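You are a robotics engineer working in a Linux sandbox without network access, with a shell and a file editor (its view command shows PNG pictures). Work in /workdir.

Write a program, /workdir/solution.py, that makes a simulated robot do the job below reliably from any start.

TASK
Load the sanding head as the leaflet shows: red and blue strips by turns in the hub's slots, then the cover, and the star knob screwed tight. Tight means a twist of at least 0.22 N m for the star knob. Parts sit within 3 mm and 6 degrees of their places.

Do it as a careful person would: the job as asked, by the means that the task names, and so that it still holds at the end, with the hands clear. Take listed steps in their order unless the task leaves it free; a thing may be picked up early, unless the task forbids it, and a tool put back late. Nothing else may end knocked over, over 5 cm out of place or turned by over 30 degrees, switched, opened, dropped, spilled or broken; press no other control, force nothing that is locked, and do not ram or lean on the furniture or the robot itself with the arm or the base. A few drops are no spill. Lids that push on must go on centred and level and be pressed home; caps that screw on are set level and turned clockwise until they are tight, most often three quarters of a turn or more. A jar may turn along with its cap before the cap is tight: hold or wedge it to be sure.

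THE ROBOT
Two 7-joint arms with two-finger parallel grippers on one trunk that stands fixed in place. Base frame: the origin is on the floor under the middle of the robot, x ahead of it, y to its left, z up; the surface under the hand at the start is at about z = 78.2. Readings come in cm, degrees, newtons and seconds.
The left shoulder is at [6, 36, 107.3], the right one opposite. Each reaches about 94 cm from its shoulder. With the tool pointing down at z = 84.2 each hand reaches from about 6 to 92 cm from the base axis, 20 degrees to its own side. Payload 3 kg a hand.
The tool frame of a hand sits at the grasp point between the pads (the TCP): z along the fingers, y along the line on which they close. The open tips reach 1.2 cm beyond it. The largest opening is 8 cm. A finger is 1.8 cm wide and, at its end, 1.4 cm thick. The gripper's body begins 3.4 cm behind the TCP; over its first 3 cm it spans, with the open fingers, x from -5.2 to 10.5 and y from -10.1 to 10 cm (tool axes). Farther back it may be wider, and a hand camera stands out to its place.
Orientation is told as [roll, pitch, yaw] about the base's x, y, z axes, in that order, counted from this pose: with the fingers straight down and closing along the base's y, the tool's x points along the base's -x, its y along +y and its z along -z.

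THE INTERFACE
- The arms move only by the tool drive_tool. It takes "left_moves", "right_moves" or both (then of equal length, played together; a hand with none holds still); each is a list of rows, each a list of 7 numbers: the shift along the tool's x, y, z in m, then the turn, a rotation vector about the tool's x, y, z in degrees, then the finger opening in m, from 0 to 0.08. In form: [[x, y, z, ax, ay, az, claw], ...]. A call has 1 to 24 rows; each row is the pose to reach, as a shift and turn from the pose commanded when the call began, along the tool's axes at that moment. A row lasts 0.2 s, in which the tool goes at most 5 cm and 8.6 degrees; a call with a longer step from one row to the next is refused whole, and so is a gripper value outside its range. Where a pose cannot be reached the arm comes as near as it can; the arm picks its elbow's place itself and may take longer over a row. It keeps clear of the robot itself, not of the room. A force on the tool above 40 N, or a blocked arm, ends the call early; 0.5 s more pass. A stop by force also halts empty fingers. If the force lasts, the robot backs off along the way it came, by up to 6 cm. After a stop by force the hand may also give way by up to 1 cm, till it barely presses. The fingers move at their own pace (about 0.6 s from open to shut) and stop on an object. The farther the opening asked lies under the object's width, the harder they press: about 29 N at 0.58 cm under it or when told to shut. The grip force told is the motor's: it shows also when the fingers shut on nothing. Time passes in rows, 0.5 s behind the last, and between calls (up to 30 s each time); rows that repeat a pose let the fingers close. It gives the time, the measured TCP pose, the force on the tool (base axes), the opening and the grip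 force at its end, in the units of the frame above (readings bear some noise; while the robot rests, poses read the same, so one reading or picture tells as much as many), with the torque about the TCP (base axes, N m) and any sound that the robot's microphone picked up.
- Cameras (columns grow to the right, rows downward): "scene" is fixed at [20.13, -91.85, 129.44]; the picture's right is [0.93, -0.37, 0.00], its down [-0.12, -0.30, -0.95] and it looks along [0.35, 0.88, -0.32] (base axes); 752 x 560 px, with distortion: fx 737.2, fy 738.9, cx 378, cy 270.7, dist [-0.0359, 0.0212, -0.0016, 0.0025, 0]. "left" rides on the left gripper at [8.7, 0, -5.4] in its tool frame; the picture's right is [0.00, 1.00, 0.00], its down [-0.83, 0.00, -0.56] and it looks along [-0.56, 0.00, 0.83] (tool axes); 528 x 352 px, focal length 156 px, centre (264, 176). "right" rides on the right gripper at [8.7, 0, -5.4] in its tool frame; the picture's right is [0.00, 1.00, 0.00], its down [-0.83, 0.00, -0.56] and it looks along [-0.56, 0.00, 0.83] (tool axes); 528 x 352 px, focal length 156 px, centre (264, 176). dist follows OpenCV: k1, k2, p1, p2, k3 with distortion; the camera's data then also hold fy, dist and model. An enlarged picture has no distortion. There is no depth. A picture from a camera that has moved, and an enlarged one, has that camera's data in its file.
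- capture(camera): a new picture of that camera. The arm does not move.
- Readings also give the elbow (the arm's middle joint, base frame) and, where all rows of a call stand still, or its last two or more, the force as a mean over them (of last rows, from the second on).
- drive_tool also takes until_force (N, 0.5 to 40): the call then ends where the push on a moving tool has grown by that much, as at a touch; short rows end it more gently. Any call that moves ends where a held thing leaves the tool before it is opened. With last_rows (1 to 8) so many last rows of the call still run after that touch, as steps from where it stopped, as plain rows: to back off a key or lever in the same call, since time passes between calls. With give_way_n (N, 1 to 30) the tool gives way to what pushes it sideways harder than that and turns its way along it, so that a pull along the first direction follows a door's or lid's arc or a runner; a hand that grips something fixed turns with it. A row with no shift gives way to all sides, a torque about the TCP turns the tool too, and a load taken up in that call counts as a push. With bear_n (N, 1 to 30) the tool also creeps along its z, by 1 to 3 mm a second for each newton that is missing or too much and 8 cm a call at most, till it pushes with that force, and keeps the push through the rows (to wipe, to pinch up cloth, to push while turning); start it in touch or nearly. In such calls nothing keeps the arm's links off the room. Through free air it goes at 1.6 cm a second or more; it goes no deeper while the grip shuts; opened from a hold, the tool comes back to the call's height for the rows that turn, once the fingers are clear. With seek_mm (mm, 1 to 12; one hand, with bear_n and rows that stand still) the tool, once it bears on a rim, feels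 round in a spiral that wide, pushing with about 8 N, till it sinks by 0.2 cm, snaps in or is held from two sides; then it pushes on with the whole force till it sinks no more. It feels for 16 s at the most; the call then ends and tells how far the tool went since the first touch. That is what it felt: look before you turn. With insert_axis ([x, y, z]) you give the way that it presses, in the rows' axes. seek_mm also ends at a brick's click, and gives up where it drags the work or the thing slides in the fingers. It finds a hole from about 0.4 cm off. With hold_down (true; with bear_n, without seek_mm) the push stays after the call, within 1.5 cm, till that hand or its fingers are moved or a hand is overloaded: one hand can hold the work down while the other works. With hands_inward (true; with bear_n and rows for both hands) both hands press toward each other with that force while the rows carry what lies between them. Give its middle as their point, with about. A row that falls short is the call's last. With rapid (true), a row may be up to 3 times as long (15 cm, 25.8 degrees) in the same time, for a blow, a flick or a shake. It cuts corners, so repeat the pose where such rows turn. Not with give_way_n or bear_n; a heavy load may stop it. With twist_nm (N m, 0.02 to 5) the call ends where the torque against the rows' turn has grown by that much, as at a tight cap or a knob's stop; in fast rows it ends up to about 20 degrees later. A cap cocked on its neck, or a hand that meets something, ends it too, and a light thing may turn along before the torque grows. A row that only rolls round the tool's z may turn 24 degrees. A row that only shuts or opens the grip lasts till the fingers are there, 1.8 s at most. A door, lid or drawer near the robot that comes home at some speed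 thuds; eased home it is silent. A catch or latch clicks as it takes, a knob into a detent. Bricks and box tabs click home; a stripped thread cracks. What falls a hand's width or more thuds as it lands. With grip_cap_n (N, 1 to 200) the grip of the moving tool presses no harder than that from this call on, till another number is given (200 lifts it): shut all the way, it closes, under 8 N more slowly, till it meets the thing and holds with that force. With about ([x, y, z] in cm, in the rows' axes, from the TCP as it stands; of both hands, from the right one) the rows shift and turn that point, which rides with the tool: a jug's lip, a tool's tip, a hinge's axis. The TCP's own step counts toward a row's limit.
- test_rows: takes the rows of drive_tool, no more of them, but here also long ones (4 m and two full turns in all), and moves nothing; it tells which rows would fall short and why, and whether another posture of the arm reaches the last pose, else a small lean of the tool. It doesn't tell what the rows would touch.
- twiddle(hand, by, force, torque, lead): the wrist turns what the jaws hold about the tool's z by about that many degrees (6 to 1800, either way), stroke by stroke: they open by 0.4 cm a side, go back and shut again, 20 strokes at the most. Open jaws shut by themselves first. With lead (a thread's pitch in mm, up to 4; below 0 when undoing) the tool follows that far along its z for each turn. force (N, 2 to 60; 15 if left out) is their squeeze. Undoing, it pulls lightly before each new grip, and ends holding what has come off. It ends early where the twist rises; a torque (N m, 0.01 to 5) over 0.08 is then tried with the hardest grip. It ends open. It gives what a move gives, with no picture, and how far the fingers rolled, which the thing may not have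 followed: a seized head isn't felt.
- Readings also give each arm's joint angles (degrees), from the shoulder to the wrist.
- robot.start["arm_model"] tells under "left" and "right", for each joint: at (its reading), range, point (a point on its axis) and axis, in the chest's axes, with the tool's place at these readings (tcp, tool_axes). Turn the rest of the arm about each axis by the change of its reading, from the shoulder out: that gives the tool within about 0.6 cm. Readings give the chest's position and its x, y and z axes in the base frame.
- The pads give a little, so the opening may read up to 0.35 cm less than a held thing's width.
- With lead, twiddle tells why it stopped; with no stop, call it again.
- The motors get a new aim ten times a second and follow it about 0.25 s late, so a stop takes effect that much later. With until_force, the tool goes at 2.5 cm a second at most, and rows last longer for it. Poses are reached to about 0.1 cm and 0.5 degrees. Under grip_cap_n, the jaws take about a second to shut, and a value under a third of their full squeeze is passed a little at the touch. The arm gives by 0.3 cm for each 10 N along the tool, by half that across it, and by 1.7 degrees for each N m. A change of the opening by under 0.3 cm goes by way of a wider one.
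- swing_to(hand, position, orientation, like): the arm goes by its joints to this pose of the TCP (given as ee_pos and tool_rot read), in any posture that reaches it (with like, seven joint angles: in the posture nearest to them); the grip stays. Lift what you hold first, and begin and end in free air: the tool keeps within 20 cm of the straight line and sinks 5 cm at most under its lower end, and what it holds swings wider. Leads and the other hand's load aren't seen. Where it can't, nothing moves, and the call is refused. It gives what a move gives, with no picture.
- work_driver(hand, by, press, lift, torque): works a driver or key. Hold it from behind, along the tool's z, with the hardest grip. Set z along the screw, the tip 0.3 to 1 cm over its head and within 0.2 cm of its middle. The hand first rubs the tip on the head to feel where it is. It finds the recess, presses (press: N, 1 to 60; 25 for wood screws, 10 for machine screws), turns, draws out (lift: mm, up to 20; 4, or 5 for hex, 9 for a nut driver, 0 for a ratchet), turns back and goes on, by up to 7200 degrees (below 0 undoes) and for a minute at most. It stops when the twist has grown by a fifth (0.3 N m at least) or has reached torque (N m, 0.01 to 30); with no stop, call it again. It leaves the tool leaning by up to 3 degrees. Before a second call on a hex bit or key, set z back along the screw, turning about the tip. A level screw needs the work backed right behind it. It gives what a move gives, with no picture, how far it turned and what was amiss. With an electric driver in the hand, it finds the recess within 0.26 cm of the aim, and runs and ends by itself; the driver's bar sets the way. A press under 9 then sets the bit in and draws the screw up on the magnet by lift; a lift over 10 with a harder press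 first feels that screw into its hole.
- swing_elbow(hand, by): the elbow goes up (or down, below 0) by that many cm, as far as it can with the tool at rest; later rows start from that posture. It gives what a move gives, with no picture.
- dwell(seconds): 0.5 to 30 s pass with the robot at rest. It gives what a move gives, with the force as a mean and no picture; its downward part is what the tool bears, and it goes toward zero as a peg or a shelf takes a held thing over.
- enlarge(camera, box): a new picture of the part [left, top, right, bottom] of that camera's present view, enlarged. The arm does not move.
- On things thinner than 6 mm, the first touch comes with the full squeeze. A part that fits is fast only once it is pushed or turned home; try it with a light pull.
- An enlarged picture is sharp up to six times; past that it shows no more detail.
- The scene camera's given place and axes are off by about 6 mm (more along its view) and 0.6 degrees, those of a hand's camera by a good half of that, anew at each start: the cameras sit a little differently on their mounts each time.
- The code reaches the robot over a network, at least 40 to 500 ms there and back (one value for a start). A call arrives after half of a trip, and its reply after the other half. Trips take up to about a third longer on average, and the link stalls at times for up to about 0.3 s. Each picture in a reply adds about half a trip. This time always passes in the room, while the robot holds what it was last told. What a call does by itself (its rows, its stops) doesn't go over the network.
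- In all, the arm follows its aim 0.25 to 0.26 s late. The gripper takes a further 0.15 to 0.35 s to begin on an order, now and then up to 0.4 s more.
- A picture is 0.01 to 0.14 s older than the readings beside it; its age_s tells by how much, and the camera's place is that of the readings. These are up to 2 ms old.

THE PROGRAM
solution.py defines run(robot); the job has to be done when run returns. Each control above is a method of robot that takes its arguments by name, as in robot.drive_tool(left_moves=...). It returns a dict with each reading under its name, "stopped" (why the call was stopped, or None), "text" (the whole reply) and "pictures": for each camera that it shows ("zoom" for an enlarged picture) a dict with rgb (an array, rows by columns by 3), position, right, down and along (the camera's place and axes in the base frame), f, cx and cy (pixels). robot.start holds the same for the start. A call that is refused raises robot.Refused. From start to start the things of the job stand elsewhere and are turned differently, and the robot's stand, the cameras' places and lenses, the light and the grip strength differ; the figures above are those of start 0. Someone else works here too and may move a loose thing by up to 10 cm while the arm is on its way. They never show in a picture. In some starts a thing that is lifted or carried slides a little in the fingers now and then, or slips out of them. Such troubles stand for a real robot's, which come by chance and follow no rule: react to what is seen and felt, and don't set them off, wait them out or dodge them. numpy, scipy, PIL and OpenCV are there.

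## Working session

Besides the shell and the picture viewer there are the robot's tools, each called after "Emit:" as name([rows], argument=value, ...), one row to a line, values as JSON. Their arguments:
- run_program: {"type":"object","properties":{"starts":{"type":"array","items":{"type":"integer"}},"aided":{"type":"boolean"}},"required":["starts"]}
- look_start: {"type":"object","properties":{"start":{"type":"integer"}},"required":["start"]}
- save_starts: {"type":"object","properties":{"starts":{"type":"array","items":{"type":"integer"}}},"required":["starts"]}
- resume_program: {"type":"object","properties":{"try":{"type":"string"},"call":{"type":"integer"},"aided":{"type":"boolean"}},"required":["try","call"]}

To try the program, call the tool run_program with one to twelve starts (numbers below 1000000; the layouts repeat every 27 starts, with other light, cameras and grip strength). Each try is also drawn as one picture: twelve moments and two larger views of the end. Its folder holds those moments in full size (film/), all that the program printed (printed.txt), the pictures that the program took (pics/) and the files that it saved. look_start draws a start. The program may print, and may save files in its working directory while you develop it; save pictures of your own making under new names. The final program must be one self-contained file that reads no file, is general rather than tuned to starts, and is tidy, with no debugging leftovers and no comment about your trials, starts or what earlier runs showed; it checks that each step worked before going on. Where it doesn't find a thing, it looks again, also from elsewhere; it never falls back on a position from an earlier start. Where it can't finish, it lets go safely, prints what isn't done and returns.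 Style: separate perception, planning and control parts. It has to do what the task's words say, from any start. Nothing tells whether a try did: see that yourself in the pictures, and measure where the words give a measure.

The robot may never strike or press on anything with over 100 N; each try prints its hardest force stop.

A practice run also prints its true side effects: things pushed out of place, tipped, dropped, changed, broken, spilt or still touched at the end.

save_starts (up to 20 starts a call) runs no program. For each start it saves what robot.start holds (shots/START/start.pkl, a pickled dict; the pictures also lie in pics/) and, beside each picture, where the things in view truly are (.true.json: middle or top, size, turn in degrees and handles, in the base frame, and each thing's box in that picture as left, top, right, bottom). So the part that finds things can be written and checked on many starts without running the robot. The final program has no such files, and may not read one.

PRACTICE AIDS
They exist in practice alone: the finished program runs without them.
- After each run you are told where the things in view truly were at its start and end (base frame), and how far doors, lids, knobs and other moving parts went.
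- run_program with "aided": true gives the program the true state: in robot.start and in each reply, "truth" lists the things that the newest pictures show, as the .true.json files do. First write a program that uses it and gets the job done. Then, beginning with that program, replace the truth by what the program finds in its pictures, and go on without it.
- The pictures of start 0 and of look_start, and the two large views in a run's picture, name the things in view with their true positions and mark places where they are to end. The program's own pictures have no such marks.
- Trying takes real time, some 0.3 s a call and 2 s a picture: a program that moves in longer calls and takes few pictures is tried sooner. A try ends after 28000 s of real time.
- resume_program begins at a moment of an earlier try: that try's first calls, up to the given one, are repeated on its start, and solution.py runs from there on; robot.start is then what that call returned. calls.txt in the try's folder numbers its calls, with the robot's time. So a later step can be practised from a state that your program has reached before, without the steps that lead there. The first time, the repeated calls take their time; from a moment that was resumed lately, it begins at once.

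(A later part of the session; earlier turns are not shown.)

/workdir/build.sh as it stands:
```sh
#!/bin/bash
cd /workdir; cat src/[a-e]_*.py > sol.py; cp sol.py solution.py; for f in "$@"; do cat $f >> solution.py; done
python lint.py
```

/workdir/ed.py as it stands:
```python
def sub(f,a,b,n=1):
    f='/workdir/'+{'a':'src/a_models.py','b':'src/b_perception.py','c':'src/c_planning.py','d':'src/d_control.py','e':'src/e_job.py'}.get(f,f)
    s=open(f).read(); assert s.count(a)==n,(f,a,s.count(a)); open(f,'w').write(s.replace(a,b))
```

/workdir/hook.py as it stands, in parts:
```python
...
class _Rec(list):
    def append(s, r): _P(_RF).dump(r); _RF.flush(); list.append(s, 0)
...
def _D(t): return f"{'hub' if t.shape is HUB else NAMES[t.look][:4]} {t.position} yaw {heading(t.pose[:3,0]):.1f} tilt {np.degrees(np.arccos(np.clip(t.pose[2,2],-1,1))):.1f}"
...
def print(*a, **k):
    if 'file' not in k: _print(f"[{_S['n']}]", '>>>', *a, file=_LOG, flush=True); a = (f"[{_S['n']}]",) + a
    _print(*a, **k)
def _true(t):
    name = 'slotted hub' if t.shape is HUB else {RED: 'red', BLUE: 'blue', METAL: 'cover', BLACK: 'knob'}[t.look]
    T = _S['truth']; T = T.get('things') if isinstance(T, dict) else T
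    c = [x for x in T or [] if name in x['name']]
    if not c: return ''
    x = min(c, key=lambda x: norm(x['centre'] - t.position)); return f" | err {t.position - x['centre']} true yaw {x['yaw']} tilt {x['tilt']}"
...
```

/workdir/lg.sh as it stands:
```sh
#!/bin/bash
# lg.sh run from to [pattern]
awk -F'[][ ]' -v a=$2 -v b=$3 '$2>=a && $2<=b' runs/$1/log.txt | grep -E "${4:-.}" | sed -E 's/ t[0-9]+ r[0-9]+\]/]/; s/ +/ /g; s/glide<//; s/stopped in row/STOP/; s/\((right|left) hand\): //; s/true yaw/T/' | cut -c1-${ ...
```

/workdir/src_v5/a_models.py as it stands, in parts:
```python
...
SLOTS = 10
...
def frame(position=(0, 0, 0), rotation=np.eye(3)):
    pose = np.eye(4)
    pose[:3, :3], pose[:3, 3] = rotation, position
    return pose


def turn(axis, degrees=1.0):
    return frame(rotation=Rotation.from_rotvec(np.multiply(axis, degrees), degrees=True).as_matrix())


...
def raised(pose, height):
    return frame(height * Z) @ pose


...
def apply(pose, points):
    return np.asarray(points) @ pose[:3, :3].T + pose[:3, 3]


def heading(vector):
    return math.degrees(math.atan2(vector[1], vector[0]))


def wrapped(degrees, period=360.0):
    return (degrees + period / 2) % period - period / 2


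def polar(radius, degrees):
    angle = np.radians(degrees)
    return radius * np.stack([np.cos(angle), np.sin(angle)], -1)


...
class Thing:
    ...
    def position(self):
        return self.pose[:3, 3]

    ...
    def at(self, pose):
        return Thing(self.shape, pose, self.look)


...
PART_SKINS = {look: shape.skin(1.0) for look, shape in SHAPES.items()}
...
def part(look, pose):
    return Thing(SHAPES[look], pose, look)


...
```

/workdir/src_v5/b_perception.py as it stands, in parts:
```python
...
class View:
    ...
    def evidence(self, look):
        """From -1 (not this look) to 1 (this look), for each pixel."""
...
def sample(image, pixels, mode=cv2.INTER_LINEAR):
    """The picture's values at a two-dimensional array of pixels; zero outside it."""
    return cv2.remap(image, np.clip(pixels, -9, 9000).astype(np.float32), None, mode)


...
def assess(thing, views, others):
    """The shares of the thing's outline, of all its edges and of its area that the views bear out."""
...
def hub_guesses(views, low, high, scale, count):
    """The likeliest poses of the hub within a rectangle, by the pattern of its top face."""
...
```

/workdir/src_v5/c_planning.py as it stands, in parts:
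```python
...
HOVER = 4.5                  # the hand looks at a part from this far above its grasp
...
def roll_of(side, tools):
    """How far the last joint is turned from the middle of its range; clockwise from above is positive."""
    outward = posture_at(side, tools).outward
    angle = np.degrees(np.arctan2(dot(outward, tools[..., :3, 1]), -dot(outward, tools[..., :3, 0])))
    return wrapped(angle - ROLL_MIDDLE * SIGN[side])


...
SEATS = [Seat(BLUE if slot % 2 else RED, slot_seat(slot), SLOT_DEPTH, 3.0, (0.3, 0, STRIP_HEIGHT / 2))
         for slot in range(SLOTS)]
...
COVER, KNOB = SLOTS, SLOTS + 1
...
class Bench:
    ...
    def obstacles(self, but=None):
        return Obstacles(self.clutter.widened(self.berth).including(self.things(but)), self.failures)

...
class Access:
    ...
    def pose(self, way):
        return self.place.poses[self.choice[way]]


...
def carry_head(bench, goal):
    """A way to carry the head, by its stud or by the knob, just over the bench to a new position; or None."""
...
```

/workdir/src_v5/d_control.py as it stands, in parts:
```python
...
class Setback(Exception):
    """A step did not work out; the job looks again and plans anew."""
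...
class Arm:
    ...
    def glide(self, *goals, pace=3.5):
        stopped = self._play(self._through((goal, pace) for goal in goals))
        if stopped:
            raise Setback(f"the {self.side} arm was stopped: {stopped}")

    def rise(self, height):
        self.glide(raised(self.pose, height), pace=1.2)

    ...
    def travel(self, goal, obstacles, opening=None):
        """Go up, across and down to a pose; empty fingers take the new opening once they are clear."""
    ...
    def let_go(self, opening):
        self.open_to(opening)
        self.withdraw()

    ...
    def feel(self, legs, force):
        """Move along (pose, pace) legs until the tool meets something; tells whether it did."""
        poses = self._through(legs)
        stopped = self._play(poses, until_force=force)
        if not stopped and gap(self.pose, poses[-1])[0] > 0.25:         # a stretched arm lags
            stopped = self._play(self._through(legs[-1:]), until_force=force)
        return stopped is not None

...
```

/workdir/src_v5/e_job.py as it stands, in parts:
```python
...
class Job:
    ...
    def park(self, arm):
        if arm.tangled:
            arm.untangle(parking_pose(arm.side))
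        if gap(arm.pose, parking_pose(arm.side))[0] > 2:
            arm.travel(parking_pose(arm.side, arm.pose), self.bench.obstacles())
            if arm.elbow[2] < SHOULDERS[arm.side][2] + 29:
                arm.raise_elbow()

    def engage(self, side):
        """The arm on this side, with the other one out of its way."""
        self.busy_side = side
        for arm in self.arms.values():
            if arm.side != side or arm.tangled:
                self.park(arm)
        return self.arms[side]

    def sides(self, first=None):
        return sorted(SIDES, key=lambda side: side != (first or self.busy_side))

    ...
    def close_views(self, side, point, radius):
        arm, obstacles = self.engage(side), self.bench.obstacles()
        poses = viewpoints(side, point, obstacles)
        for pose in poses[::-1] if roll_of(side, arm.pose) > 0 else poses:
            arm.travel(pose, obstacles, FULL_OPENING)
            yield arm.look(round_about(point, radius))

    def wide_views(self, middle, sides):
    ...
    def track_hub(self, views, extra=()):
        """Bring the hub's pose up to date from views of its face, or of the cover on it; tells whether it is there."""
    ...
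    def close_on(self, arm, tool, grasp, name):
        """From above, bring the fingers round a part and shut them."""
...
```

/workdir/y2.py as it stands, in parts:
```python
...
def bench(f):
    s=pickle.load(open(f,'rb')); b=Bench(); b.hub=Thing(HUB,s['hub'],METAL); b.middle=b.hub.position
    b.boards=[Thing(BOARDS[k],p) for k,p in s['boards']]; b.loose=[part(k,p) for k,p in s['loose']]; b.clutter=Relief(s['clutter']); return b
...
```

```bash
cd /workdir && python - <<'E'
from ed import sub
sub('e','''        self.arms[side].mount_error, self.bench.hub = calibrate(sightings)
        return True
''','''        error, hub = calibrate(sightings)
        if any(assess(hub, [view.corrected(error)], []).outline < 0.7 for view, _ in sightings):
            return False
        self.arms[side].mount_error = self.arms[side].mount_error @ error
        self.bench.hub = hub
        return True
''')
sub('e','"""Measure the hub and the error of this hand\'s camera together; tells whether the hub is there."""','"""Measure the hub and the error of this hand\'s camera together; tells whether all views agree on it."""')
sub('b','''    def project(self, points):
''','''    def corrected(self, mount_error):
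        view = copy.copy(self)
        view.pose = self.pose @ mount_error
        return view

    def project(self, points):
''')
sub('e','''        bench = self.bench
        last = bench.hub
        views = self.wide_views(last.position, self.sides()[:1])
        guesses = hub_guesses(views, last.position[:2] - 12, last.position[:2] + 12, 5, 2)
        for guess in guesses + [last]:
            bench.hub = last.at(frame(guess.position, last.pose[:3, :3]))
            if self.track_hub(list(self.close_views(self.busy_side, guess.position, 6.5))):
                return
        raise Setback("the hub was not found again")
''','''        bench = self.bench
        last = bench.hub
        strips = [part(SEATS[slot].look, pose) for slot, pose in bench.fitted.items() if slot < SLOTS]
        wide = self.wide_views(bench.middle, self.sides())
        for guess in hub_guesses(wide, last.position, 14, 5, 2) + [last]:
            bench.hub = guess
            views = list(self.close_views(self.busy_side, guess.position, 8.5))
            if COVER in bench.fitted:
                self.track_hub(views)
                bench.hub = turned_to_fit(bench.hub, last, strips, views, 2)
            else:
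                guess, = hub_guesses(views, guess.position, 3, 10, 1)
                bench.hub = turned_to_fit(guess, last, strips, views, 360 / SLOTS)
            if self.track_hub(views):
                return
        bench.hub = last
        raise Setback("the hub was not found again")
''')
sub('e','hub_guesses([view], middle[:2] - 3, middle[:2] + 3, 10, 1)','hub_guesses([view], middle, 3, 10, 1)')
sub('e','hub_guesses(views, (40, -40), (90, 40), 5, 2)','hub_guesses(views, 65 * X, (25, 40), 5, 2)')
sub('b','''def hub_guesses(views, low, high, scale, count):
    """The likeliest poses of the hub within a rectangle, by the pattern of its top face."""
    xs, ys = (np.arange(a - 4.4, b + 4.4, 1 / scale) for a, b in zip(low, high))
''','''def hub_guesses(views, middle, spread, scale, count):
    """The likeliest poses of the hub round a point, by the pattern of its top face at `scale` samples a cm."""
    xs, ys = (np.arange(a - 4.4, b + 4.4, 1 / scale) for a, b in zip(middle[:2] - spread, middle[:2] + spread))
''')
sub('b','''def calibrate(sightings):''','''def turned_to_fit(hub, before, strips, views, step):
    """The hub, turned by steps until the views bear out its strips; of equal turns, the one most as it was before.

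    The strips' poses are in the hub's frame.
    """
    def score(pose):
        total = -abs(wrapped(heading(pose[:3, 0]) - heading(before.pose[:3, 0]))) / 360
        for strip, view in itertools.product(strips, views):
            pixels = view.project(apply(pose @ strip.pose, PART_SKINS[strip.look]))
            total += sample(view.evidence(strip.look) + 1, pixels[None]).mean() / len(strips)
        return total

    return hub.at(max((hub.pose @ turn(Z, angle) for angle in np.arange(0, 360, step)), key=score))


def calibrate(sightings):''')
sub('e','''        self.hub_lost = False
        self.twist''','''        self.hub_lost = False
        self.carried = np.zeros(3)   # how far the robot has carried the head
        self.twist''')
sub('e','''            bench.hub = bench.hub.at(frame((arm.pose - plan.tool)[:3, 3] * (1, 1, 0)) @ bench.hub.pose)
''','''            shift = (arm.pose - plan.tool)[:3, 3] * (1, 1, 0)
            bench.hub, self.carried = bench.hub.at(frame(shift) @ bench.hub.pose), self.carried + shift
''')
sub('e','''        plan = norm(bench.hub.position - bench.middle) > 2.5 and carry_head(bench, bench.middle)
''','''        plan = norm(self.carried) > 2.5 and carry_head(bench, bench.hub.position - self.carried)
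''')
E
./build.sh
```

```text
(no output)
```

```bash
cd /workdir && python - <<'E'
from ed import sub
sub('e','''        self.carried = np.zeros(3)   # how far the robot has carried the head
''','''        self.head_home = None        # where the head stood before the robot carried it
''')
sub('e','''            shift = (arm.pose - plan.tool)[:3, 3] * (1, 1, 0)
            bench.hub, self.carried = bench.hub.at(frame(shift) @ bench.hub.pose), self.carried + shift
''','''            bench.hub = bench.hub.at(frame((arm.pose - plan.tool)[:3, 3] * (1, 1, 0)) @ bench.hub.pose)
''')
sub('e','''        bench, arm = self.bench, self.engage(plan.side)
        bench.failures.append(plan.tool)
''','''        bench, arm = self.bench, self.engage(plan.side)
        if self.head_home is None:
            self.head_home = bench.hub.position
        bench.failures.append(plan.tool)
''')
sub('e','''        plan = norm(self.carried) > 2.5 and carry_head(bench, bench.hub.position - self.carried)
''','''        aside = self.head_home is not None and norm(bench.hub.position - self.head_home) > 2.5
        plan = aside and carry_head(bench, self.head_home)
''')
sub('e','''            arm.rise(home[2, 3] + place.depth + 1.0 - arm.pose[2, 3])
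''','''            arm.rise(home[2, 3] + place.depth + 1.0 - arm.pose[2, 3])
        self.hub_lost |= place.seat is not None
''')
E
cat > shove.py <<'E'

# dev only: move and turn the head behind the job's back
_rng=np.random.default_rng(); _SV=dict(at={int(_rng.integers(0,2)),int(_rng.integers(2,9)),int(_rng.choice([10,11])),int(_rng.choice([11,12]))})
_adv=Job.advance
def _advance(self,looks):
    b=self.bench; n=len(b.fitted)
    if n in _SV['at']:
        _SV['at'].discard(n)
        for _ in range(60):
            goal=b.middle+np.r_[polar(_rng.uniform(0,8),_rng.uniform(0,360)),0]
            if not 1.5<norm(goal-b.hub.position)<10 or goal[0]>78: continue
            plan=carry_head(b,goal)
            if plan:
                arm=self.engage(plan.side); a=_rng.uniform(-16,16)
                if abs(roll_of(plan.side,plan.tool))>130: a=0
                arm.travel(raised(plan.tool,HOVER),b.obstacles(),plan.grasp.opening); self.close_on(arm,plan.tool,plan.grasp,'head')
                g=frame(goal)@turn(Z,a)@frame(-b.hub.position)@arm.pose
                arm.glide(raised(arm.pose,2.2),pace=0.3); arm.glide(raised(g,1.2),pace=0.8); arm.feel([(raised(g,-1.0),0.2)],18.0); arm.let_go(plan.grasp.opening)
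                print('SHOVE',n,plan.shift,round(a)); self.park(arm); break
    return _adv(self,looks)
Job.advance=_advance
_fa=Job.find_hub_again
def _find(self):
    _fa(self); print('REFOUND',_D(self.bench.hub),_true(self.bench.hub))
Job.find_hub_again=_find
E
./build.sh hook.py shove.py
```

```text
(no output)
```

Emit:
run_program(starts=[0,3,5,7,12,20], aided=true)

```text
start 0: the program ran to its end; ended at 1301 s after 565 calls; force stops 0; side effects: none; picture: runs/040_start0/film.png
truly, at the start (base frame, cm): red sanding strip middle [60.3, 25.6, 81.6], turned -90.0 degrees; blue sanding strip middle [64.9, 25.5, 81.6], turned -90.0 degrees; red sanding strip middle [74.1, 25.5, 81.6], turned -90.0 degrees; blue sanding strip middle [69.5, 25.5, 81.6], turned -90.0 degrees; red sanding strip middle [62.6, -5.6, 81.6], turned -105.0 degrees; blue sanding strip middle [78.7, 25.5, 81.6], turned -90.0 degrees; red sanding strip middle [67.0, -6.8, 81.6], turned -105.0 degrees; blue sanding strip middle [58.1, -4.4, 81.6], turned -105.0 degrees; red sanding strip middle [71.5, -8.0, 81.6], turned -105.0 degrees; blue sanding strip middle [75.9, -9.1, 81.6], turned -105.0 degrees; hub cover middle [64.5, 36.3, 79.9], turned -173.0 degrees; star knob middle [58.3, -16.8, 80.4], turned -147.0 degrees; parts board middle [65.9, -11.1, 79.3], turned -105.0 degrees; rough wooden holder middle [87.5, -13.1, 84.1], turned -82.0 degrees; speed dial middle [68.9, -36.8, 80.7], turned to 90.0 degrees (shut 0.0, open 180.0); grinder switch middle [79.8, -34.6, 85.0], slid to -0.0 (shut 0.0, open 1.2)
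truly, at the end (base frame, cm): red sanding strip middle [69.6, 15.5, 84.2], turned 70.0 degrees; blue sanding strip middle [62.5, 10.8, 84.2], turned 178.0 degrees; red sanding strip middle [73.1, 10.4, 84.2], turned -2.0 degrees; blue sanding strip middle [72.2, 13.5, 84.2], turned 34.0 degrees; red sanding strip middle [63.4, 7.6, 84.2], turned -146.0 degrees; blue sanding strip middle [66.3, 15.6, 84.2], turned 106.0 degrees; red sanding strip middle [63.6, 13.9, 84.2], turned 142.0 degrees; blue sanding strip middle [66.0, 5.6, 84.2], turned -110.0 degrees; red sanding strip middle [69.2, 5.5, 84.2], turned -74.0 degrees; blue sanding strip middle [72.0, 7.3, 84.2], turned -38.0 degrees; hub cover middle [67.8, 10.6, 87.6], turned 160.0 degrees; star knob middle [67.8, 10.6, 89.7], turned -157.0 degrees; rough wooden holder middle [63.5, 52.0, 81.4], turned -160.0 degrees; rough wooden holder middle [72.0, 54.0, 81.4], turned -162.0 degrees; speed dial middle [68.9, -36.8, 80.7], turned to 90.0 degrees (shut 0.0, open 180.0); rough wooden holder middle [70.0, 69.0, 81.4], turned -110.0 degrees
truly, parts that move: speed dial turns from 0 (shut) to 180 (open) degrees: 90 at the start, 90 to 90 on the way, 90 at the end; grinder switch slides from 0 (shut) to 12 (open) mm: -0 at the start, -0 to -0 on the way, -0 at the end; sanding pad turns from 0 (shut) to 360 (open) degrees: -0 at the start, -0 to -0 on the way, -0 at the end
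[66] SHOVE 0 [-2.52 -2.03  0.  ] 13
[83] Setback: the hub is not where it was.
[117] REFOUND hub [65.03  7.73 86.8 ] yaw -77.4 tilt 0.0  | err [ 0.03 -0.07  3.  ] true yaw -77.0 tilt 0
[248] SHOVE 7 [-4.44  3.85  0.  ] 1
[266] Setback: the hub is not where it was.
[297] REFOUND hub [60.64 11.59 86.8 ] yaw -76.5 tilt 0.0  | err [-0.06 -0.11  3.  ] true yaw -76.0 tilt 0
[379] SHOVE 10 [ 7.15 -1.28  0.  ] 7
[395] Setback: the hub is not where it was.
[427] REFOUND hub [67.83 10.32 86.8 ] yaw -69.5 tilt 0.0  | err [ 0.03 -0.08  3.  ] true yaw -69.0 tilt 0
[471] Setback: the left arm was stopped: stopped in row 9 (left hand): the held thing left the tool; the commanded pose is now the measured one.
[565] Done: all parts are home, and the star knob is tightened to 0.54 N m.
[565] calls 565 robot s 1301.3 real s 1776 cpu 116 MB 314

start 3: the program ran to its end; ended at 1256 s after 491 calls; force stops 0; side effects: none; picture: runs/040_start3/film.png
truly, at the start (base frame, cm): red sanding strip middle [68.9, 15.4, 81.6], turned -84.0 degrees; blue sanding strip middle [73.5, 15.9, 81.6], turned -84.0 degrees; red sanding strip middle [82.6, 16.8, 81.6], turned -84.0 degrees; blue sanding strip middle [78.1, 16.4, 81.6], turned -84.0 degrees; red sanding strip middle [74.3, -15.5, 81.6], turned -95.0 degrees; blue sanding strip middle [87.2, 17.3, 81.6], turned -84.0 degrees; red sanding strip middle [78.9, -15.9, 81.6], turned -95.0 degrees; blue sanding strip middle [69.7, -15.1, 81.6], turned -95.0 degrees; red sanding strip middle [83.5, -16.4, 81.6], turned -95.0 degrees; blue sanding strip middle [88.1, -16.8, 81.6], turned -95.0 degrees; hub cover middle [73.0, 25.4, 79.9], turned 174.0 degrees; star knob middle [71.5, -28.8, 80.4], turned 53.0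 degrees; parts board middle [77.6, 20.8, 79.3], turned -84.0 degrees; parts board middle [78.5, -20.4, 79.3], turned -95.0 degrees; rough wooden holder middle [73.5, 42.0, 81.4], turned -160.0 degrees; slotted hub middle [77.5, 0.0, 83.8], turned -90.0 degrees
truly, at the end (base frame, cm): red sanding strip middle [79.9, 4.6, 84.2], turned 61.0 degrees; blue sanding strip middle [76.7, 5.2, 84.2], turned 97.0 degrees; red sanding strip middle [73.7, 3.8, 84.2], turned 133.0 degrees; blue sanding strip middle [82.2, 2.2, 84.2], turned 25.0 degrees; red sanding strip middle [72.5, -2.2, 84.2], turned -155.0 degrees; blue sanding strip middle [72.1, 1.0, 84.2], turned 169.0 degrees; red sanding strip middle [78.0, -5.3, 84.2], turned -83.0 degrees; blue sanding strip middle [74.8, -4.7, 84.2], turned -119.0 degrees; red sanding strip middle [82.5, -1.1, 84.2], turned -11.0 degrees; blue sanding strip middle [80.9, -3.9, 84.2], turned -47.0 degrees; hub cover middle [77.4, -0.1, 87.6], turned -166.0 degrees; star knob middle [77.3, 0.0, 89.7], turned -13.0 degrees; rough wooden holder middle [73.5, 42.0, 81.4], turned -160.0 degrees
truly, parts that move: grinder switch slides from 0 (shut) to 12 (open) mm: -0 at the start, -0 to -0 on the way, -0 at the end; speed dial turns from 0 (shut) to 180 (open) degrees: 90 at the start, 90 to 90 on the way, 90 at the end
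[78] SHOVE 1 [-0.35 -2.63  0.  ] 15
[94] Setback: the hub is not where it was.
[126] REFOUND hub [77.09 -2.56 86.8 ] yaw -75.1 tilt 0.0  | err [-0.01  0.04  3.  ] true yaw -75.0 tilt 0
[201] SHOVE 4 [0.1 2.6 0. ] -8
[220] Setback: the hub is not where it was.
[253] REFOUND hub [77.31  0.01 86.8 ] yaw -83.2 tilt 0.0  | err [0.01 0.01 3.  ] true yaw -83.0 tilt 0
[392] Setback: the left arm was stopped: stopped in row 9 (left hand): the held thing left the tool; the commanded pose is now the measured one.
[491] Done: all parts are home, and the star knob is tightened to 0.70 N m.
[491] calls 491 robot s 1255.8 real s 1659 cpu 106 MB 317

start 5: the program ran to its end; ended at 1535 s after 667 calls; force stops 0; side effects: none; picture: runs/040_start5/film.png
truly, at the start (base frame, cm): red sanding strip middle [68.6, 21.6, 81.6], turned -86.0 degrees; blue sanding strip middle [73.2, 21.9, 81.6], turned -86.0 degrees; red sanding strip middle [82.4, 22.5, 81.6], turned -86.0 degrees; blue sanding strip middle [77.8, 22.2, 81.6], turned -86.0 degrees; red sanding strip middle [66.1, -12.4, 81.6], turned -93.0 degrees; blue sanding strip middle [87.0, 22.9, 81.6], turned -86.0 degrees; red sanding strip middle [70.7, -12.7, 81.6], turned -93.0 degrees; blue sanding strip middle [61.5, -12.2, 81.6], turned -93.0 degrees; red sanding strip middle [75.3, -12.9, 81.6], turned -93.0 degrees; blue sanding strip middle [79.9, -13.1, 81.6], turned -93.0 degrees; hub cover middle [80.0, 32.1, 79.9], turned 164.0 degrees; star knob middle [71.1, -23.6, 80.4], turned -83.0 degrees; parts board middle [70.5, -17.2, 79.3], turned -93.0 degrees; speed dial middle [73.9, -41.8, 80.7], turned to 90.0 degrees (shut 0.0, open 180.0); grinder switch middle [84.8, -39.6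, 85.0], slid to -0.0 (shut 0.0, open 1.2); angle grinder middle [81.4, -38.8, 81.6], turned -4.0 degrees
truly, at the end (base frame, cm): red sanding strip middle [69.4, 4.9, 84.2], turned 58.0 degrees; blue sanding strip middle [61.4, 1.7, 84.2], turned 166.0 degrees; red sanding strip middle [71.6, -0.9, 84.2], turned -14.0 degrees; blue sanding strip middle [71.4, 2.4, 84.2], turned 22.0 degrees; red sanding strip middle [61.6, -1.5, 84.2], turned -158.0 degrees; blue sanding strip middle [66.2, 5.7, 84.2], turned 94.0 degrees; red sanding strip middle [63.1, 4.5, 84.2], turned 130.0 degrees; blue sanding strip middle [63.7, -4.1, 84.2], turned -122.0 degrees; red sanding strip middle [66.9, -4.9, 84.2], turned -86.0 degrees; blue sanding strip middle [69.9, -3.7, 84.2], turned -50.0 degrees; hub cover middle [66.5, 0.3, 87.6], turned 109.0 degrees; star knob middle [66.5, 0.4, 89.7], turned -71.0 degrees; rough wooden holder middle [68.5, 47.0, 81.4], turned -160.0 degrees; speed dial middle [73.9, -41.8, 80.7], turned to 90.0 degrees (shut 0.0, open 180.0); rough wooden holder middle [77.0, 49.0, 81.4], turned -162.0 degrees; rough wooden holder middle [75.0, 64.0, 81.4], turned -110.0 degrees
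truly, parts that move: speed dial turns from 0 (shut) to 180 (open) degrees: 90 at the start, 90 to 90 on the way, 90 at the end; grinder switch slides from 0 (shut) to 12 (open) mm: -0 at the start, -0 to -0 on the way, -0 at the end
[67] SHOVE 0 [-1.77  2.03  0.  ] 2
[85] Setback: the hub is not where it was.
[117] REFOUND hub [70.69  7.04 86.8 ] yaw -88.3 tilt 0.0  | err [-0.01  0.04  3.  ] true yaw -88.0 tilt 0
[252] SHOVE 7 [ 0.2  -3.29  0.  ] -10
[271] Setback: the hub is not where it was.
[302] REFOUND hub [70.99  3.79 86.8 ] yaw -99.2 tilt 0.0  | err [ 0.09 -0.01  3.  ] true yaw -99.0 tilt 0
[386] SHOVE 10 [0.76 1.38 0.  ] 15
[390] Setback: the cover is not where it was.
[422] Setback: the hub is not where it was.
[453] REFOUND hub [71.69  5.11 86.8 ] yaw -83.9 tilt 0.0  | err [0.09 0.01 3.  ] true yaw -84.0 tilt 0
[501] SHOVE 11 [-5.15 -4.62  0.  ] -2
[517] Setback: the hub is not where it was.
[548] REFOUND hub [66.41  0.41 86.8 ] yaw -86.0 tilt 0.0  | err [-0.09 -0.09  3.  ] true yaw -86.0 tilt 0
[667] Done: all parts are home, and the star knob is tightened to 0.67 N m.
[667] calls 667 robot s 1534.7 real s 2158 cpu 124 MB 315

start 7: the program ran to its end; ended at 1663 s after 723 calls; force stops 0; side effects: none; picture: runs/040_start7/film.png
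truly, at the start (base frame, cm): red sanding strip middle [60.4, 11.6, 81.6], turned -92.0 degrees; blue sanding strip middle [65.0, 11.4, 81.6], turned -92.0 degrees; red sanding strip middle [74.2, 11.0, 81.6], turned -92.0 degrees; blue sanding strip middle [69.6, 11.2, 81.6], turned -92.0 degrees; red sanding strip middle [61.8, -19.1, 81.6], turned -92.0 degrees; blue sanding strip middle [78.8, 10.8, 81.6], turned -92.0 degrees; red sanding strip middle [66.4, -19.3, 81.6], turned -92.0 degrees; blue sanding strip middle [57.2, -19.0, 81.6], turned -92.0 degrees; red sanding strip middle [71.0, -19.5, 81.6], turned -92.0 degrees; blue sanding strip middle [75.6, -19.6, 81.6], turned -92.0 degrees; hub cover middle [63.1, 20.7, 79.9], turned 90.0 degrees; star knob middle [58.6, -35.6, 79.7], turned 137.0 degrees; rough wooden holder middle [63.5, 37.0, 81.4], turned -160.0 degrees; parts board middle [69.8, 15.7, 79.3], turned -92.0 degrees; rough wooden holder middle [72.0, 39.0, 81.4], turned -162.0 degrees; parts board middle [66.3, -23.8, 79.3], turned -92.0 degrees
truly, at the end (base frame, cm): red sanding strip middle [66.8, 2.3, 84.2], turned 84.0 degrees; blue sanding strip middle [63.6, 1.7, 84.2], turned 120.0 degrees; red sanding strip middle [71.4, -1.9, 84.2], turned 12.0 degrees; blue sanding strip middle [69.8, 1.0, 84.2], turned 48.0 degrees; red sanding strip middle [62.7, -6.9, 84.2], turned -132.0 degrees; blue sanding strip middle [61.1, -4.0, 84.2], turned -168.0 degrees; red sanding strip middle [69.0, -7.5, 84.3], turned -57.0 degrees; blue sanding strip middle [65.6, -8.2, 84.3], turned -98.0 degrees; red sanding strip middle [61.4, -0.7, 84.2], turned 156.0 degrees; blue sanding strip middle [71.1, -5.1, 84.2], turned -24.0 degrees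; hub cover middle [66.3, -2.9, 87.6], turned 87.0 degrees; star knob middle [65.8, -10.9, 80.0], turned -157.0 degrees; rough wooden holder middle [63.5, 37.0, 81.4], turned -160.0 degrees; speed dial middle [68.9, -51.8, 80.7], turned to 90.0 degrees (shut 0.0, open 180.0); rough wooden holder middle [70.0, 54.0, 81.4], turned -110.0 degrees; hand brush middle [67.0, 73.0, 82.1], turned -82.0 degrees
truly, parts that move: grinder switch slides from 0 (shut) to 12 (open) mm: -0 at the start, -0 to -0 on the way, -0 at the end; speed dial turns from 0 (shut) to 180 (open) degrees: 90 at the start, 90 to 90 on the way, 90 at the end
[90] Setback: the red strip did not go into its place.
[123] REFOUND hub [67.57 -5.03 86.8 ] yaw -90.1 tilt 0.0  | err [ 0.07 -0.03  3.  ] true yaw -90.0 tilt 0
[164] SHOVE 1 [-3.46  0.42  0.  ] 14
[180] Setback: the hub is not where it was.
[213] REFOUND hub [64.08 -4.64 86.8 ] yaw -76.1 tilt 0.0  | err [ 0.08 -0.04  3.  ] true yaw -76.0 tilt 0
[254] SHOVE 2 [4.02 0.59 0.  ] 15
[271] Setback: the hub is not where it was.
[304] REFOUND hub [68.15 -4.02 86.8 ] yaw -60.7 tilt 0.0  | err [ 0.05 -0.02  3.  ] true yaw -61.0 tilt 0
[460] SHOVE 10 [-1.85  1.06  0.  ] 0
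[465] Setback: the cover is not where it was.
[498] Setback: the hub is not where it was.
[529] REFOUND hub [66.23 -2.89 86.8 ] yaw -60.4 tilt 0.0  | err [-0.07  0.01  3.  ] true yaw -60.0 tilt 0
[597] SHOVE 12 [ 1.16 -3.48  0.  ] -10
[605] Setback: the fingers did not close on the star knob.
[612] Setback: the fingers did not close on the star knob.
[619] Setback: the fingers did not close on the star knob.
[626] Setback: the fingers did not close on the star knob.
[633] Setback: the fingers did not close on the star knob.
[640] Setback: the fingers did not close on the star knob.
[648] Setback: the fingers did not close on the star knob.
[653] Setback: the fingers did not close on the star knob.
[661] Setback: the fingers did not close on the star knob.
[668] Setback: the fingers did not close on the star knob.
[673] Setback: the fingers did not close on the star knob.
[681] Setback: the fingers did not close on the star knob.
[688] Setback: the fingers did not close on the star knob.
[693] Setback: the fingers did not close on the star knob.
[701] Setback: the fingers did not close on the star knob.
[708] Setback: the fingers did not close on the star knob.
[713] Setback: the fingers did not close on the star knob.
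[721] Setback: the fingers did not close on the star knob.
[721] Giving up: no way was found to go on.
[723] Not done: star knob.
[723] calls 723 robot s 1662.9 real s 2101 cpu 139 MB 318

start 12: the program ran to its end; ended at 1293 s after 545 calls; force stops 0; side effects: none; picture: runs/040_start12/film.png
truly, at the start (base frame, cm): red sanding strip middle [60.9, 25.2, 81.6], turned -90.0 degrees; blue sanding strip middle [65.5, 25.2, 81.6], turned -90.0 degrees; red sanding strip middle [74.7, 25.3, 81.6], turned -90.0 degrees; blue sanding strip middle [70.1, 25.3, 81.6], turned -90.0 degrees; red sanding strip middle [61.9, -6.1, 81.6], turned -92.0 degrees; blue sanding strip middle [79.3, 25.3, 81.6], turned -90.0 degrees; red sanding strip middle [66.5, -6.2, 81.6], turned -92.0 degrees; blue sanding strip middle [57.3, -5.9, 81.6], turned -92.0 degrees; red sanding strip middle [71.0, -6.4, 81.6], turned -92.0 degrees; blue sanding strip middle [75.6, -6.6, 81.6], turned -92.0 degrees; hub cover middle [72.0, 38.2, 79.9], turned -53.0 degrees; star knob middle [59.1, -18.0, 80.4], turned -48.0 degrees; parts board middle [66.3, -10.7, 79.3], turned -92.0 degrees; parts board middle [70.1, 29.8, 79.3], turned -90.0 degrees; slotted hub middle [67.5, 10.0, 83.8], turned -90.0 degrees; grinder switch middle [79.8, -34.6, 85.0], slid to -0.0 (shut 0.0, open 1.2)
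truly, at the end (base frame, cm): red sanding strip middle [70.4, 9.6, 84.2], turned -5.0 degrees; blue sanding strip middle [59.9, 10.6, 84.2], turned 175.0 degrees; red sanding strip middle [67.2, 15.0, 84.2], turned 67.0 degrees; blue sanding strip middle [69.7, 12.8, 84.2], turned 31.0 degrees; red sanding strip middle [60.6, 7.4, 84.2], turned -149.0 degrees; blue sanding strip middle [64.0, 15.3, 84.2], turned 103.0 degrees; red sanding strip middle [66.3, 4.9, 84.2], turned -77.0 degrees; blue sanding strip middle [69.1, 6.6, 84.2], turned -41.0 degrees; red sanding strip middle [61.2, 13.6, 84.2], turned 139.0 degrees; blue sanding strip middle [63.0, 5.2, 84.2], turned -113.0 degrees; hub cover middle [65.2, 10.2, 87.6], turned -63.0 degrees; star knob middle [62.3, 9.6, 88.5], turned -33.0 degrees; rough wooden holder middle [63.5, 52.0, 81.4], turned -160.0 degrees; speed dial middle [68.9, -36.8, 80.7], turned to 90.0 degrees (shut 0.0, open 180.0); rough wooden holder middle [72.0, 54.0, 81.4], turned -162.0 degrees; rough wooden holder middle [70.0, 69.0, 81.4], turned -110.0 degrees
truly, parts that move: grinder switch slides from 0 (shut) to 12 (open) mm: -0 at the start, -0 to -0 on the way, -0 at the end; speed dial turns from 0 (shut) to 180 (open) degrees: 90 at the start, 90 to 90 on the way, 90 at the end
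[66] SHOVE 0 [ 3.66 -3.38  0.  ] 2
[85] Setback: the hub is not where it was.
[119] REFOUND hub [71.29  6.62 86.8 ] yaw -88.0 tilt 0.0  | err [-0.01  0.02  3.  ] true yaw -88.0 tilt 0
[204] SHOVE 4 [-6.04  3.51  0.  ] 11
[223] Setback: the hub is not where it was.
[254] REFOUND hub [65.22 10.11 86.8 ] yaw -77.1 tilt 0.0  | err [0.02 0.01 3.  ] true yaw -77.0 tilt 0
[389] Setback: the left arm was stopped: stopped in row 9 (left hand): the held thing left the tool; the commanded pose is now the measured one.
[425] SHOVE 12 [-2.64 -0.44  0.  ] -1
[432] Setback: the fingers did not close on the star knob.
[439] Setback: the fingers did not close on the star knob.
[447] Setback: the fingers did not close on the star knob.
[454] Setback: the fingers did not close on the star knob.
[460] Setback: the fingers did not close on the star knob.
[467] Setback: the fingers did not close on the star knob.
[475] Setback: the fingers did not close on the star knob.
[480] Setback: the fingers did not close on the star knob.
[487] Setback: the fingers did not close on the star knob.
[495] Setback: the fingers did not close on the star knob.
[500] Setback: the fingers did not close on the star knob.
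[508] Setback: the fingers did not close on the star knob.
[516] Setback: the fingers did not close on the star knob.
[521] Setback: the fingers did not close on the star knob.
[529] Setback: the fingers did not close on the star knob.
[537] Setback: the fingers did not close on the star knob.
[542] Setback: the fingers did not close on the star knob.
[542] Giving up: no way was found to go on.
[545] Not done: star knob.
[545] calls 545 robot s 1292.8 real s 1523 cpu 109 MB 321

start 20: the program ran to its end; ended at 1407 s after 590 calls; force stops 1, the hardest at 40 N; side effects: none; picture: runs/040_start20/film.png
truly, at the start (base frame, cm): red sanding strip middle [66.7, 10.4, 81.6], turned -88.0 degrees; blue sanding strip middle [71.3, 10.5, 81.6], turned -88.0 degrees; red sanding strip middle [80.5, 10.9, 81.6], turned -88.0 degrees; blue sanding strip middle [75.9, 10.7, 81.6], turned -88.0 degrees; red sanding strip middle [69.9, -22.4, 81.6], turned -92.0 degrees; blue sanding strip middle [85.1, 11.0, 81.6], turned -88.0 degrees; red sanding strip middle [74.5, -22.6, 81.6], turned -92.0 degrees; blue sanding strip middle [65.3, -22.2, 81.6], turned -92.0 degrees; red sanding strip middle [79.1, -22.8, 81.6], turned -92.0 degrees; blue sanding strip middle [83.7, -23.0, 81.6], turned -92.0 degrees; hub cover middle [78.5, 21.5, 79.9], turned -15.0 degrees; star knob middle [69.7, -34.8, 80.4], turned 75.0 degrees; parts board middle [75.7, 15.2, 79.3], turned -88.0 degrees; slotted hub middle [72.5, -5.0, 83.8], turned -90.0 degrees; rough wooden holder middle [68.5, 37.0, 81.4], turned -160.0 degrees; rough wooden holder middle [77.0, 39.0, 81.4], turned -162.0 degrees
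truly, at the end (base frame, cm): red sanding strip middle [77.1, -5.6, 84.2], turned -9.0 degrees; blue sanding strip middle [76.6, -2.3, 84.2], turned 27.0 degrees; red sanding strip middle [68.1, -0.9, 84.2], turned 135.0 degrees; blue sanding strip middle [66.6, -3.8, 84.2], turned 170.0 degrees; red sanding strip middle [67.1, -7.1, 84.2], turned -153.0 degrees; blue sanding strip middle [69.4, -9.4, 84.2], turned -117.0 degrees; red sanding strip middle [72.6, -9.9, 84.2], turned -81.0 degrees; blue sanding strip middle [71.0, 0.5, 84.2], turned 99.0 degrees; red sanding strip middle [74.3, 0.0, 84.2], turned 63.0 degrees; blue sanding strip middle [75.5, -8.5, 84.2], turned -45.0 degrees; hub cover middle [71.9, -4.7, 87.6], turned -23.0 degrees; star knob middle [71.8, -4.7, 89.7], turned 40.0 degrees; rough wooden holder middle [68.5, 37.0, 81.4], turned -160.0 degrees; rough wooden holder middle [75.0, 54.0, 81.4], turned -110.0 degrees; rough wooden holder middle [77.0, 39.0, 81.4], turned -162.0 degrees
truly, parts that move: grinder switch slides from 0 (shut) to 12 (open) mm: -0 at the start, -0 to -0 on the way, -0 at the end; speed dial turns from 0 (shut) to 180 (open) degrees: 90 at the start, 90 to 90 on the way, 90 at the end
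[78] SHOVE 1 [ 0.51 -3.17  0.  ] 5
[95] Setback: the hub is not where it was.
[127] REFOUND hub [73.13 -8.14 86.8 ] yaw -85.2 tilt 0.0  | err [0.03 0.06 3.  ] true yaw -85.0 tilt 0
[251] SHOVE 7 [4.1  0.09 0.  ] 14
[273] Setback: the hub is not where it was.
[305] REFOUND hub [77.12 -7.88 86.8 ] yaw -71.0 tilt 0.0  | err [0.02 0.02 3.  ] true yaw -71.0 tilt 0
[403] SHOVE 10 [-5.07  3.56  0.  ] -10
[421] Setback: the hub is not where it was.
[452] REFOUND hub [71.96 -4.57 86.8 ] yaw -83.8 tilt 0.0  | err [-0.04 -0.07  3.  ] true yaw -84.0 tilt 0
[497] Setback: the right arm was stopped: stopped in row 9 (right hand): the held thing left the tool; the commanded pose is now the measured one.
[590] Done: all parts are home, and the star knob is tightened to 0.42 N m.
[590] calls 590 robot s 1407.3 real s 2009 cpu 116 MB 316
```

```bash
cd /workdir; W=220 ./lg.sh 040_start0 462 480; echo; W=220 ./lg.sh 040_start3 388 398; echo; grep -n "above 40\|force on\|STOP" runs/040_start20/log.txt | head; grep -n "stopped" runs/040_start20/log.txt | grep -v "feel<" | cut -c1-260
```

```text
[462] travel<close_views l 21 [68.44, 7.34, 93.52] e w 8.02 F [-0.1, 0.5, 0.3] M [0.01, -0.01, -0.01] q7 -125 elb 124 
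[464] travel<close_views l 21 [64.14, 8.85, 93.8] e w 8.02 F [0.0, 0.3, -0.1] M [0.0, 0.01, -0.02] q7 -27 elb 130 
[466] travel<close_views l 21 [66.1, 12.75, 93.88] e w 8.02 F [-0.4, -0.6, 0.1] M [-0.01, -0.02, 0.0] q7 70 elb 132 
[467] #122 track_hub cove [67.8 10.48 87.61] yaw -68.9 tilt 0.3 (0.95 0.79 0.99) moved 0.05 0.5 | err [ 0. -0.02 0.01] T 165.0 tilt 0
[467] #123 check_seat cove [67.8 10.49 87.61] yaw -69.4 tilt 0.2 (0.96 0.80 0.99) moved 0.01 0.2 | err [ 0. -0.01 0.01] T 165.0 tilt 0
[468] travel l 21 [67.76, 10.46, 94.1] e w 3.01 F [-0.1, -1.0, 0.3] M [-0.01, 0.03, -0.02] q7 -30 elb 129 
[469] feel<close_on l 14 [67.88, 10.47, 89.69] e w 3.01 F [0.6, 0.0, -0.2] M [0.0, 0.03, -0.02] q7 -28 elb 127 
[470] open_to<close_on l 1 [67.84, 10.46, 89.69] e w 0.74 F [-1.8, -0.6, 0.3] M [0.02, -0.04, 0.0] q7 -28 elb 127 
[471] glide l 9 [68.06, 10.3, 92.18] e w 0.04 F [-0.7, 0.7, 0.2] M [0.0, 0.0, 0.01] q7 -28 elb 128 STOP 9 the held thing left 
[471] >>> Setback: the left arm was stopped: STOP 9 the held thing left the tool; the commanded pose is now the measured one.
[471] PLAN #124 left w3.5 c0.0 star [ 58.29 -16.84 80.36] yaw -27.0 tilt 0.6 -> 11 lean 1/0 spare 6.3/13.7 roll -3/2 0s
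[472] travel<transfer l 15 [58.58, -16.79, 85.48] e w 5.42 F [-0.3, -0.1, 0.0] M [0.04, -0.03, -0.03] q7 -24 elb 119 
[473] #125 sight star [ 58.15 -16.7 80.35] yaw -86.3 tilt 0.6 (0.98 0.94 0.99) moved 0.19 0.9 | err [-0.05 0.1 -0.05] T -146.0 tilt 0
[474] feel<close_on<pick l 13 [57.79, -16.75, 81.34] e w 5.42 F [0.9, 0.7, 0.2] M [0.01, -0.04, 0.0] q7 -22 elb 117 
[475] feel<close_on<pick l 4 [58.19, -16.76, 81.33] e w 5.42 F [-0.5, 0.9, 0.4] M [0.03, -0.03, 0.0] q7 -22 elb 117 
[476] open_to<close_on<pick l 1 [58.25, -16.77, 81.32] e w 3.48 F [-0.6, -0.8, 0.2] M [-0.01, -0.01, -0.01] q7 -22 elb 117 
[477] rise<pick l 4 [58.27, -16.69, 83.66] e w 3.48 F [-0.5, 0.2, -0.7] M [-0.02, 0.03, 0.01] q7 -22 elb 118 
[478] travel<put l 16 [67.97, 10.24, 92.87] e w 3.48 F [-0.9, 0.1, 0.4] M [-0.01, 0.0, 0.02] q7 -29 elb 128 
[479] #126 track_load star [67.9 10.3 91.85] yaw -69.5 tilt 0.2 (0.94 0.85 1.00) moved 0.09 0.3 | err [ 0. 0. -0.05] T -130.0 tilt 1
[479] #127 track_hub cove [67.84 10.72 87.64] yaw -69.5 tilt 0.2 (0.96 0.85 0.98) moved 0.23 0.1 | err [-0.06 0.12 0.04] T 161.0 tilt 0
[480] insert<put l 2 [67.77, 10.56, 92.22] e w 3.48 F [-0.4, 0.5, -0.3] M [-0.01, 0.04, -0.01] q7 -29 elb 128 

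[388] travel l 24 [77.46, -0.46, 94.13] e w 2.96 F [0.5, 0.3, 1.0] M [-0.02, -0.01, -0.02] q7 -3 elb 120 
[389] travel l 5 [77.4, -0.12, 94.11] e w 2.96 F [0.3, -0.3, -0.2] M [0.02, 0.02, -0.03] q7 14 elb 121 
[390] feel<close_on l 14 [77.42, -0.14, 89.7] e w 2.96 F [0.7, 0.1, 0.5] M [0.0, 0.02, 0.0] q7 14 elb 119 
[391] open_to<close_on l 1 [77.44, -0.09, 89.9] e w 0.73 F [-1.1, 0.4, 2.6] M [0.04, -0.02, 0.0] q7 14 elb 119 
[392] glide l 9 [77.49, -0.15, 92.05] e w 0.03 F [0.4, -0.7, 0.2] M [-0.06, 0.02, 0.01] q7 14 elb 120 STOP 9 the held thing left 
[392] >>> Setback: the left arm was stopped: STOP 9 the held thing left the tool; the commanded pose is now the measured one.
[392] PLAN #111 right w3.5 c0.0 star [ 71.43 -28.75 80.36] yaw -7.4 tilt 0.3 -> 11 lean 10/10 spare 16.7/4.3 roll -14/50 0s
[393] travel<park l 24 [45.29, 45.14, 104.2] e w 0.03 F [0.2, -0.1, 0.2] M [0.03, 0.01, 0.02] q7 -0 elb 139 
[394] travel<park l 4 [42.02, 50.13, 104.16] e w 0.03 F [-0.2, -0.4, -0.3] M [0.01, -0.01, 0.02] q7 1 elb 139 
[395] travel<transfer r 22 [71.48, -28.73, 85.81] e w 5.4 F [-0.2, -0.3, 0.5] M [-0.01, 0.02, 0.01] q7 -38 elb 128 
[396] #112 sight star [ 71.44 -28.77 80.37] yaw 52.8 tilt 0.5 (0.98 0.96 0.99) moved 0.03 0.3 | err [-0.06 0.03 -0.03] T 53.0 tilt 0
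[397] feel<close_on<pick r 14 [71.34, -28.81, 81.24] e w 5.4 F [0.4, 0.1, -0.4] M [-0.03, 0.01, -0.02] q7 -37 elb 126 
[398] open_to<close_on<pick r 1 [71.34, -28.82, 81.24] e w 3.51 F [1.1, 0.5, -0.2] M [0.02, 0.03, 0.0] q7 -37 elb 126 

63:[67 t176 r208]     feel<lower<insert r 24 [66.86, -6.87, 89.15] e  w 0.62 F [3.8, 1.7, -0.2] M [0.03, -0.07, 0.01] q7 21 elb 128 stopped in row 12 (right hand): the force on the t  
72:[76 t197 r231]     feel r 13 [73.08, -8.24, 88.5] e  w 0.74 F [0.2, 0.6, -16.4] M [0.01, -0.04, -0.01] q7 -42 elb 123 stopped in row 13 (right hand): the force on the t  
94:[93 t237 r286]     feel<set_down<put_back r 18 [74.48, -23.01, 83.12] e  w 0.64 F [-0.5, 0.0, 1.3] M [0.06, 0.05, 0.02] q7 -60 elb 123 stopped in row 2 (right hand): the force on the to  
144:[157 t367 r432]     feel<lower<insert r 24 [73.65, -14.11, 90.78] e  w 0.65 F [-0.5, 0.3, 0.8] M [-0.01, 0.0, 0.04] q7 -57 elb 123 stopped in row 9 (right hand): the force on the to  
161:[172 t403 r490]     feel<lower<insert r 24 [78.77, -9.56, 87.37] e  w 0.59 F [4.1, 1.7, -1.5] M [0.05, -0.04, -0.06] q7 -129 elb 115 stopped in row 17 (right hand): the force on the t  
177:[186 t437 r540]     feel<lower<insert r 15 [75.91, -3.78, 90.88] e  w 5.14 F [1.6, 2.8, -1.3] M [0.11, -0.08, 0.0] q7 -107 elb 117 stopped in row 11 (right hand): the force on the t  
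236:[238 t564 r739]     feel<lower<insert r 24 [72.61, -2.78, 90.8] e  w 0.59 F [0.5, -0.1, 0.5] M [0.01, 0.0, -0.01] q7 -84 elb 117 stopped in row 7 (right hand): the force on the to  
238:[240 t573 r763]     feel<lower<insert r 4 [72.64, -2.6, 85.8] e  w 0.59 F [-0.4, -0.3, 0.1] M [-0.05, -0.02, -0.03] q7 -84 elb 114 stopped in row 4 (right hand): the force on the to  
247:[249 t594 r797]     feel r 14 [77.08, -8.06, 88.43] e  w 0.77 F [0.1, 1.1, -17.1] M [-0.01, -0.03, 0.03] q7 -78 elb 115 stopped in row 13 (right hand): the force on the t  
269:[267 t636 r846]     feel<lower<insert r 15 [71.49, 10.16, 84.54] e  w 0.6 F [0.3, -0.8, -0.3] M [-0.05, -0.03, 0.0] q7 -50 elb 113 stopped in row 9 (right hand): the force on the to  
72:[76 t197 r231]     feel r 13 [73.08, -8.24, 88.5] e  w 0.74 F [0.2, 0.6, -16.4] M [0.01, -0.04, -0.01] q7 -42 elb 123 stopped in row 13 (right hand): the force on the t  
145:[158 t372 r442]     insert<put<transfer r 2 [73.61, -13.96, 85.75] e  w 0.59 F [-0.2, -0.1, 0.7] M [-0.02, 0.04, 0.02] q7 -56 elb 121 stopped in row 2 (right hand): it sank and bears a  
237:[239 t572 r760]     insert<put<transfer r 2 [72.64, -2.6, 85.79] e  w 0.59 F [-0.2, 0.6, 0.8] M [0.03, 0.02, 0.0] q7 -84 elb 114 stopped in row 2 (right hand): it sank and bears a  
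247:[249 t594 r797]     feel r 14 [77.08, -8.06, 88.43] e  w 0.77 F [0.1, 1.1, -17.1] M [-0.01, -0.03, 0.03] q7 -78 elb 115 stopped in row 13 (right hand): the force on the t  
326:[338 t810 r1097]     insert<put<transfer r 2 [81.39, -11.34, 88.23] e  w 5.13 F [-0.6, -0.8, 0.9] M [-0.03, 0.03, -0.03] q7 -32 elb 120 stopped in row 2 (right hand): the force on the to  
402:[401 t982 r1328]     feel r 6 [71.97, -4.61, 88.46] e  w 0.73 F [-1.3, -0.2, -13.2] M [0.07, -0.04, 0.05] q7 -23 elb 124 stopped in row 6 (right hand): the force on the to  
487:[497 t1192 r1551]     glide r 9 [72.26, -4.31, 92.59] e  w 0.0 F [0.5, -0.1, -1.0] M [0.01, 0.05, 0.03] q7 -24 elb 122 stopped in row 9 (right hand): the held thing left  
488:[497] >>> Setback: the right arm was stopped: stopped in row 9 (right hand): the held thing left the tool; the commanded pose is now the measured one.
557:[565 t1353 r1911]     spin_down<screw_tight r 12 [71.94, -4.91, 90.61] e  w 3.48 F [0.4, -2.1, 0.5] M [-0.02, -0.01, -0.06] q7 76 elb 125 stopped in row 12 (right hand): the torque grew by  
```

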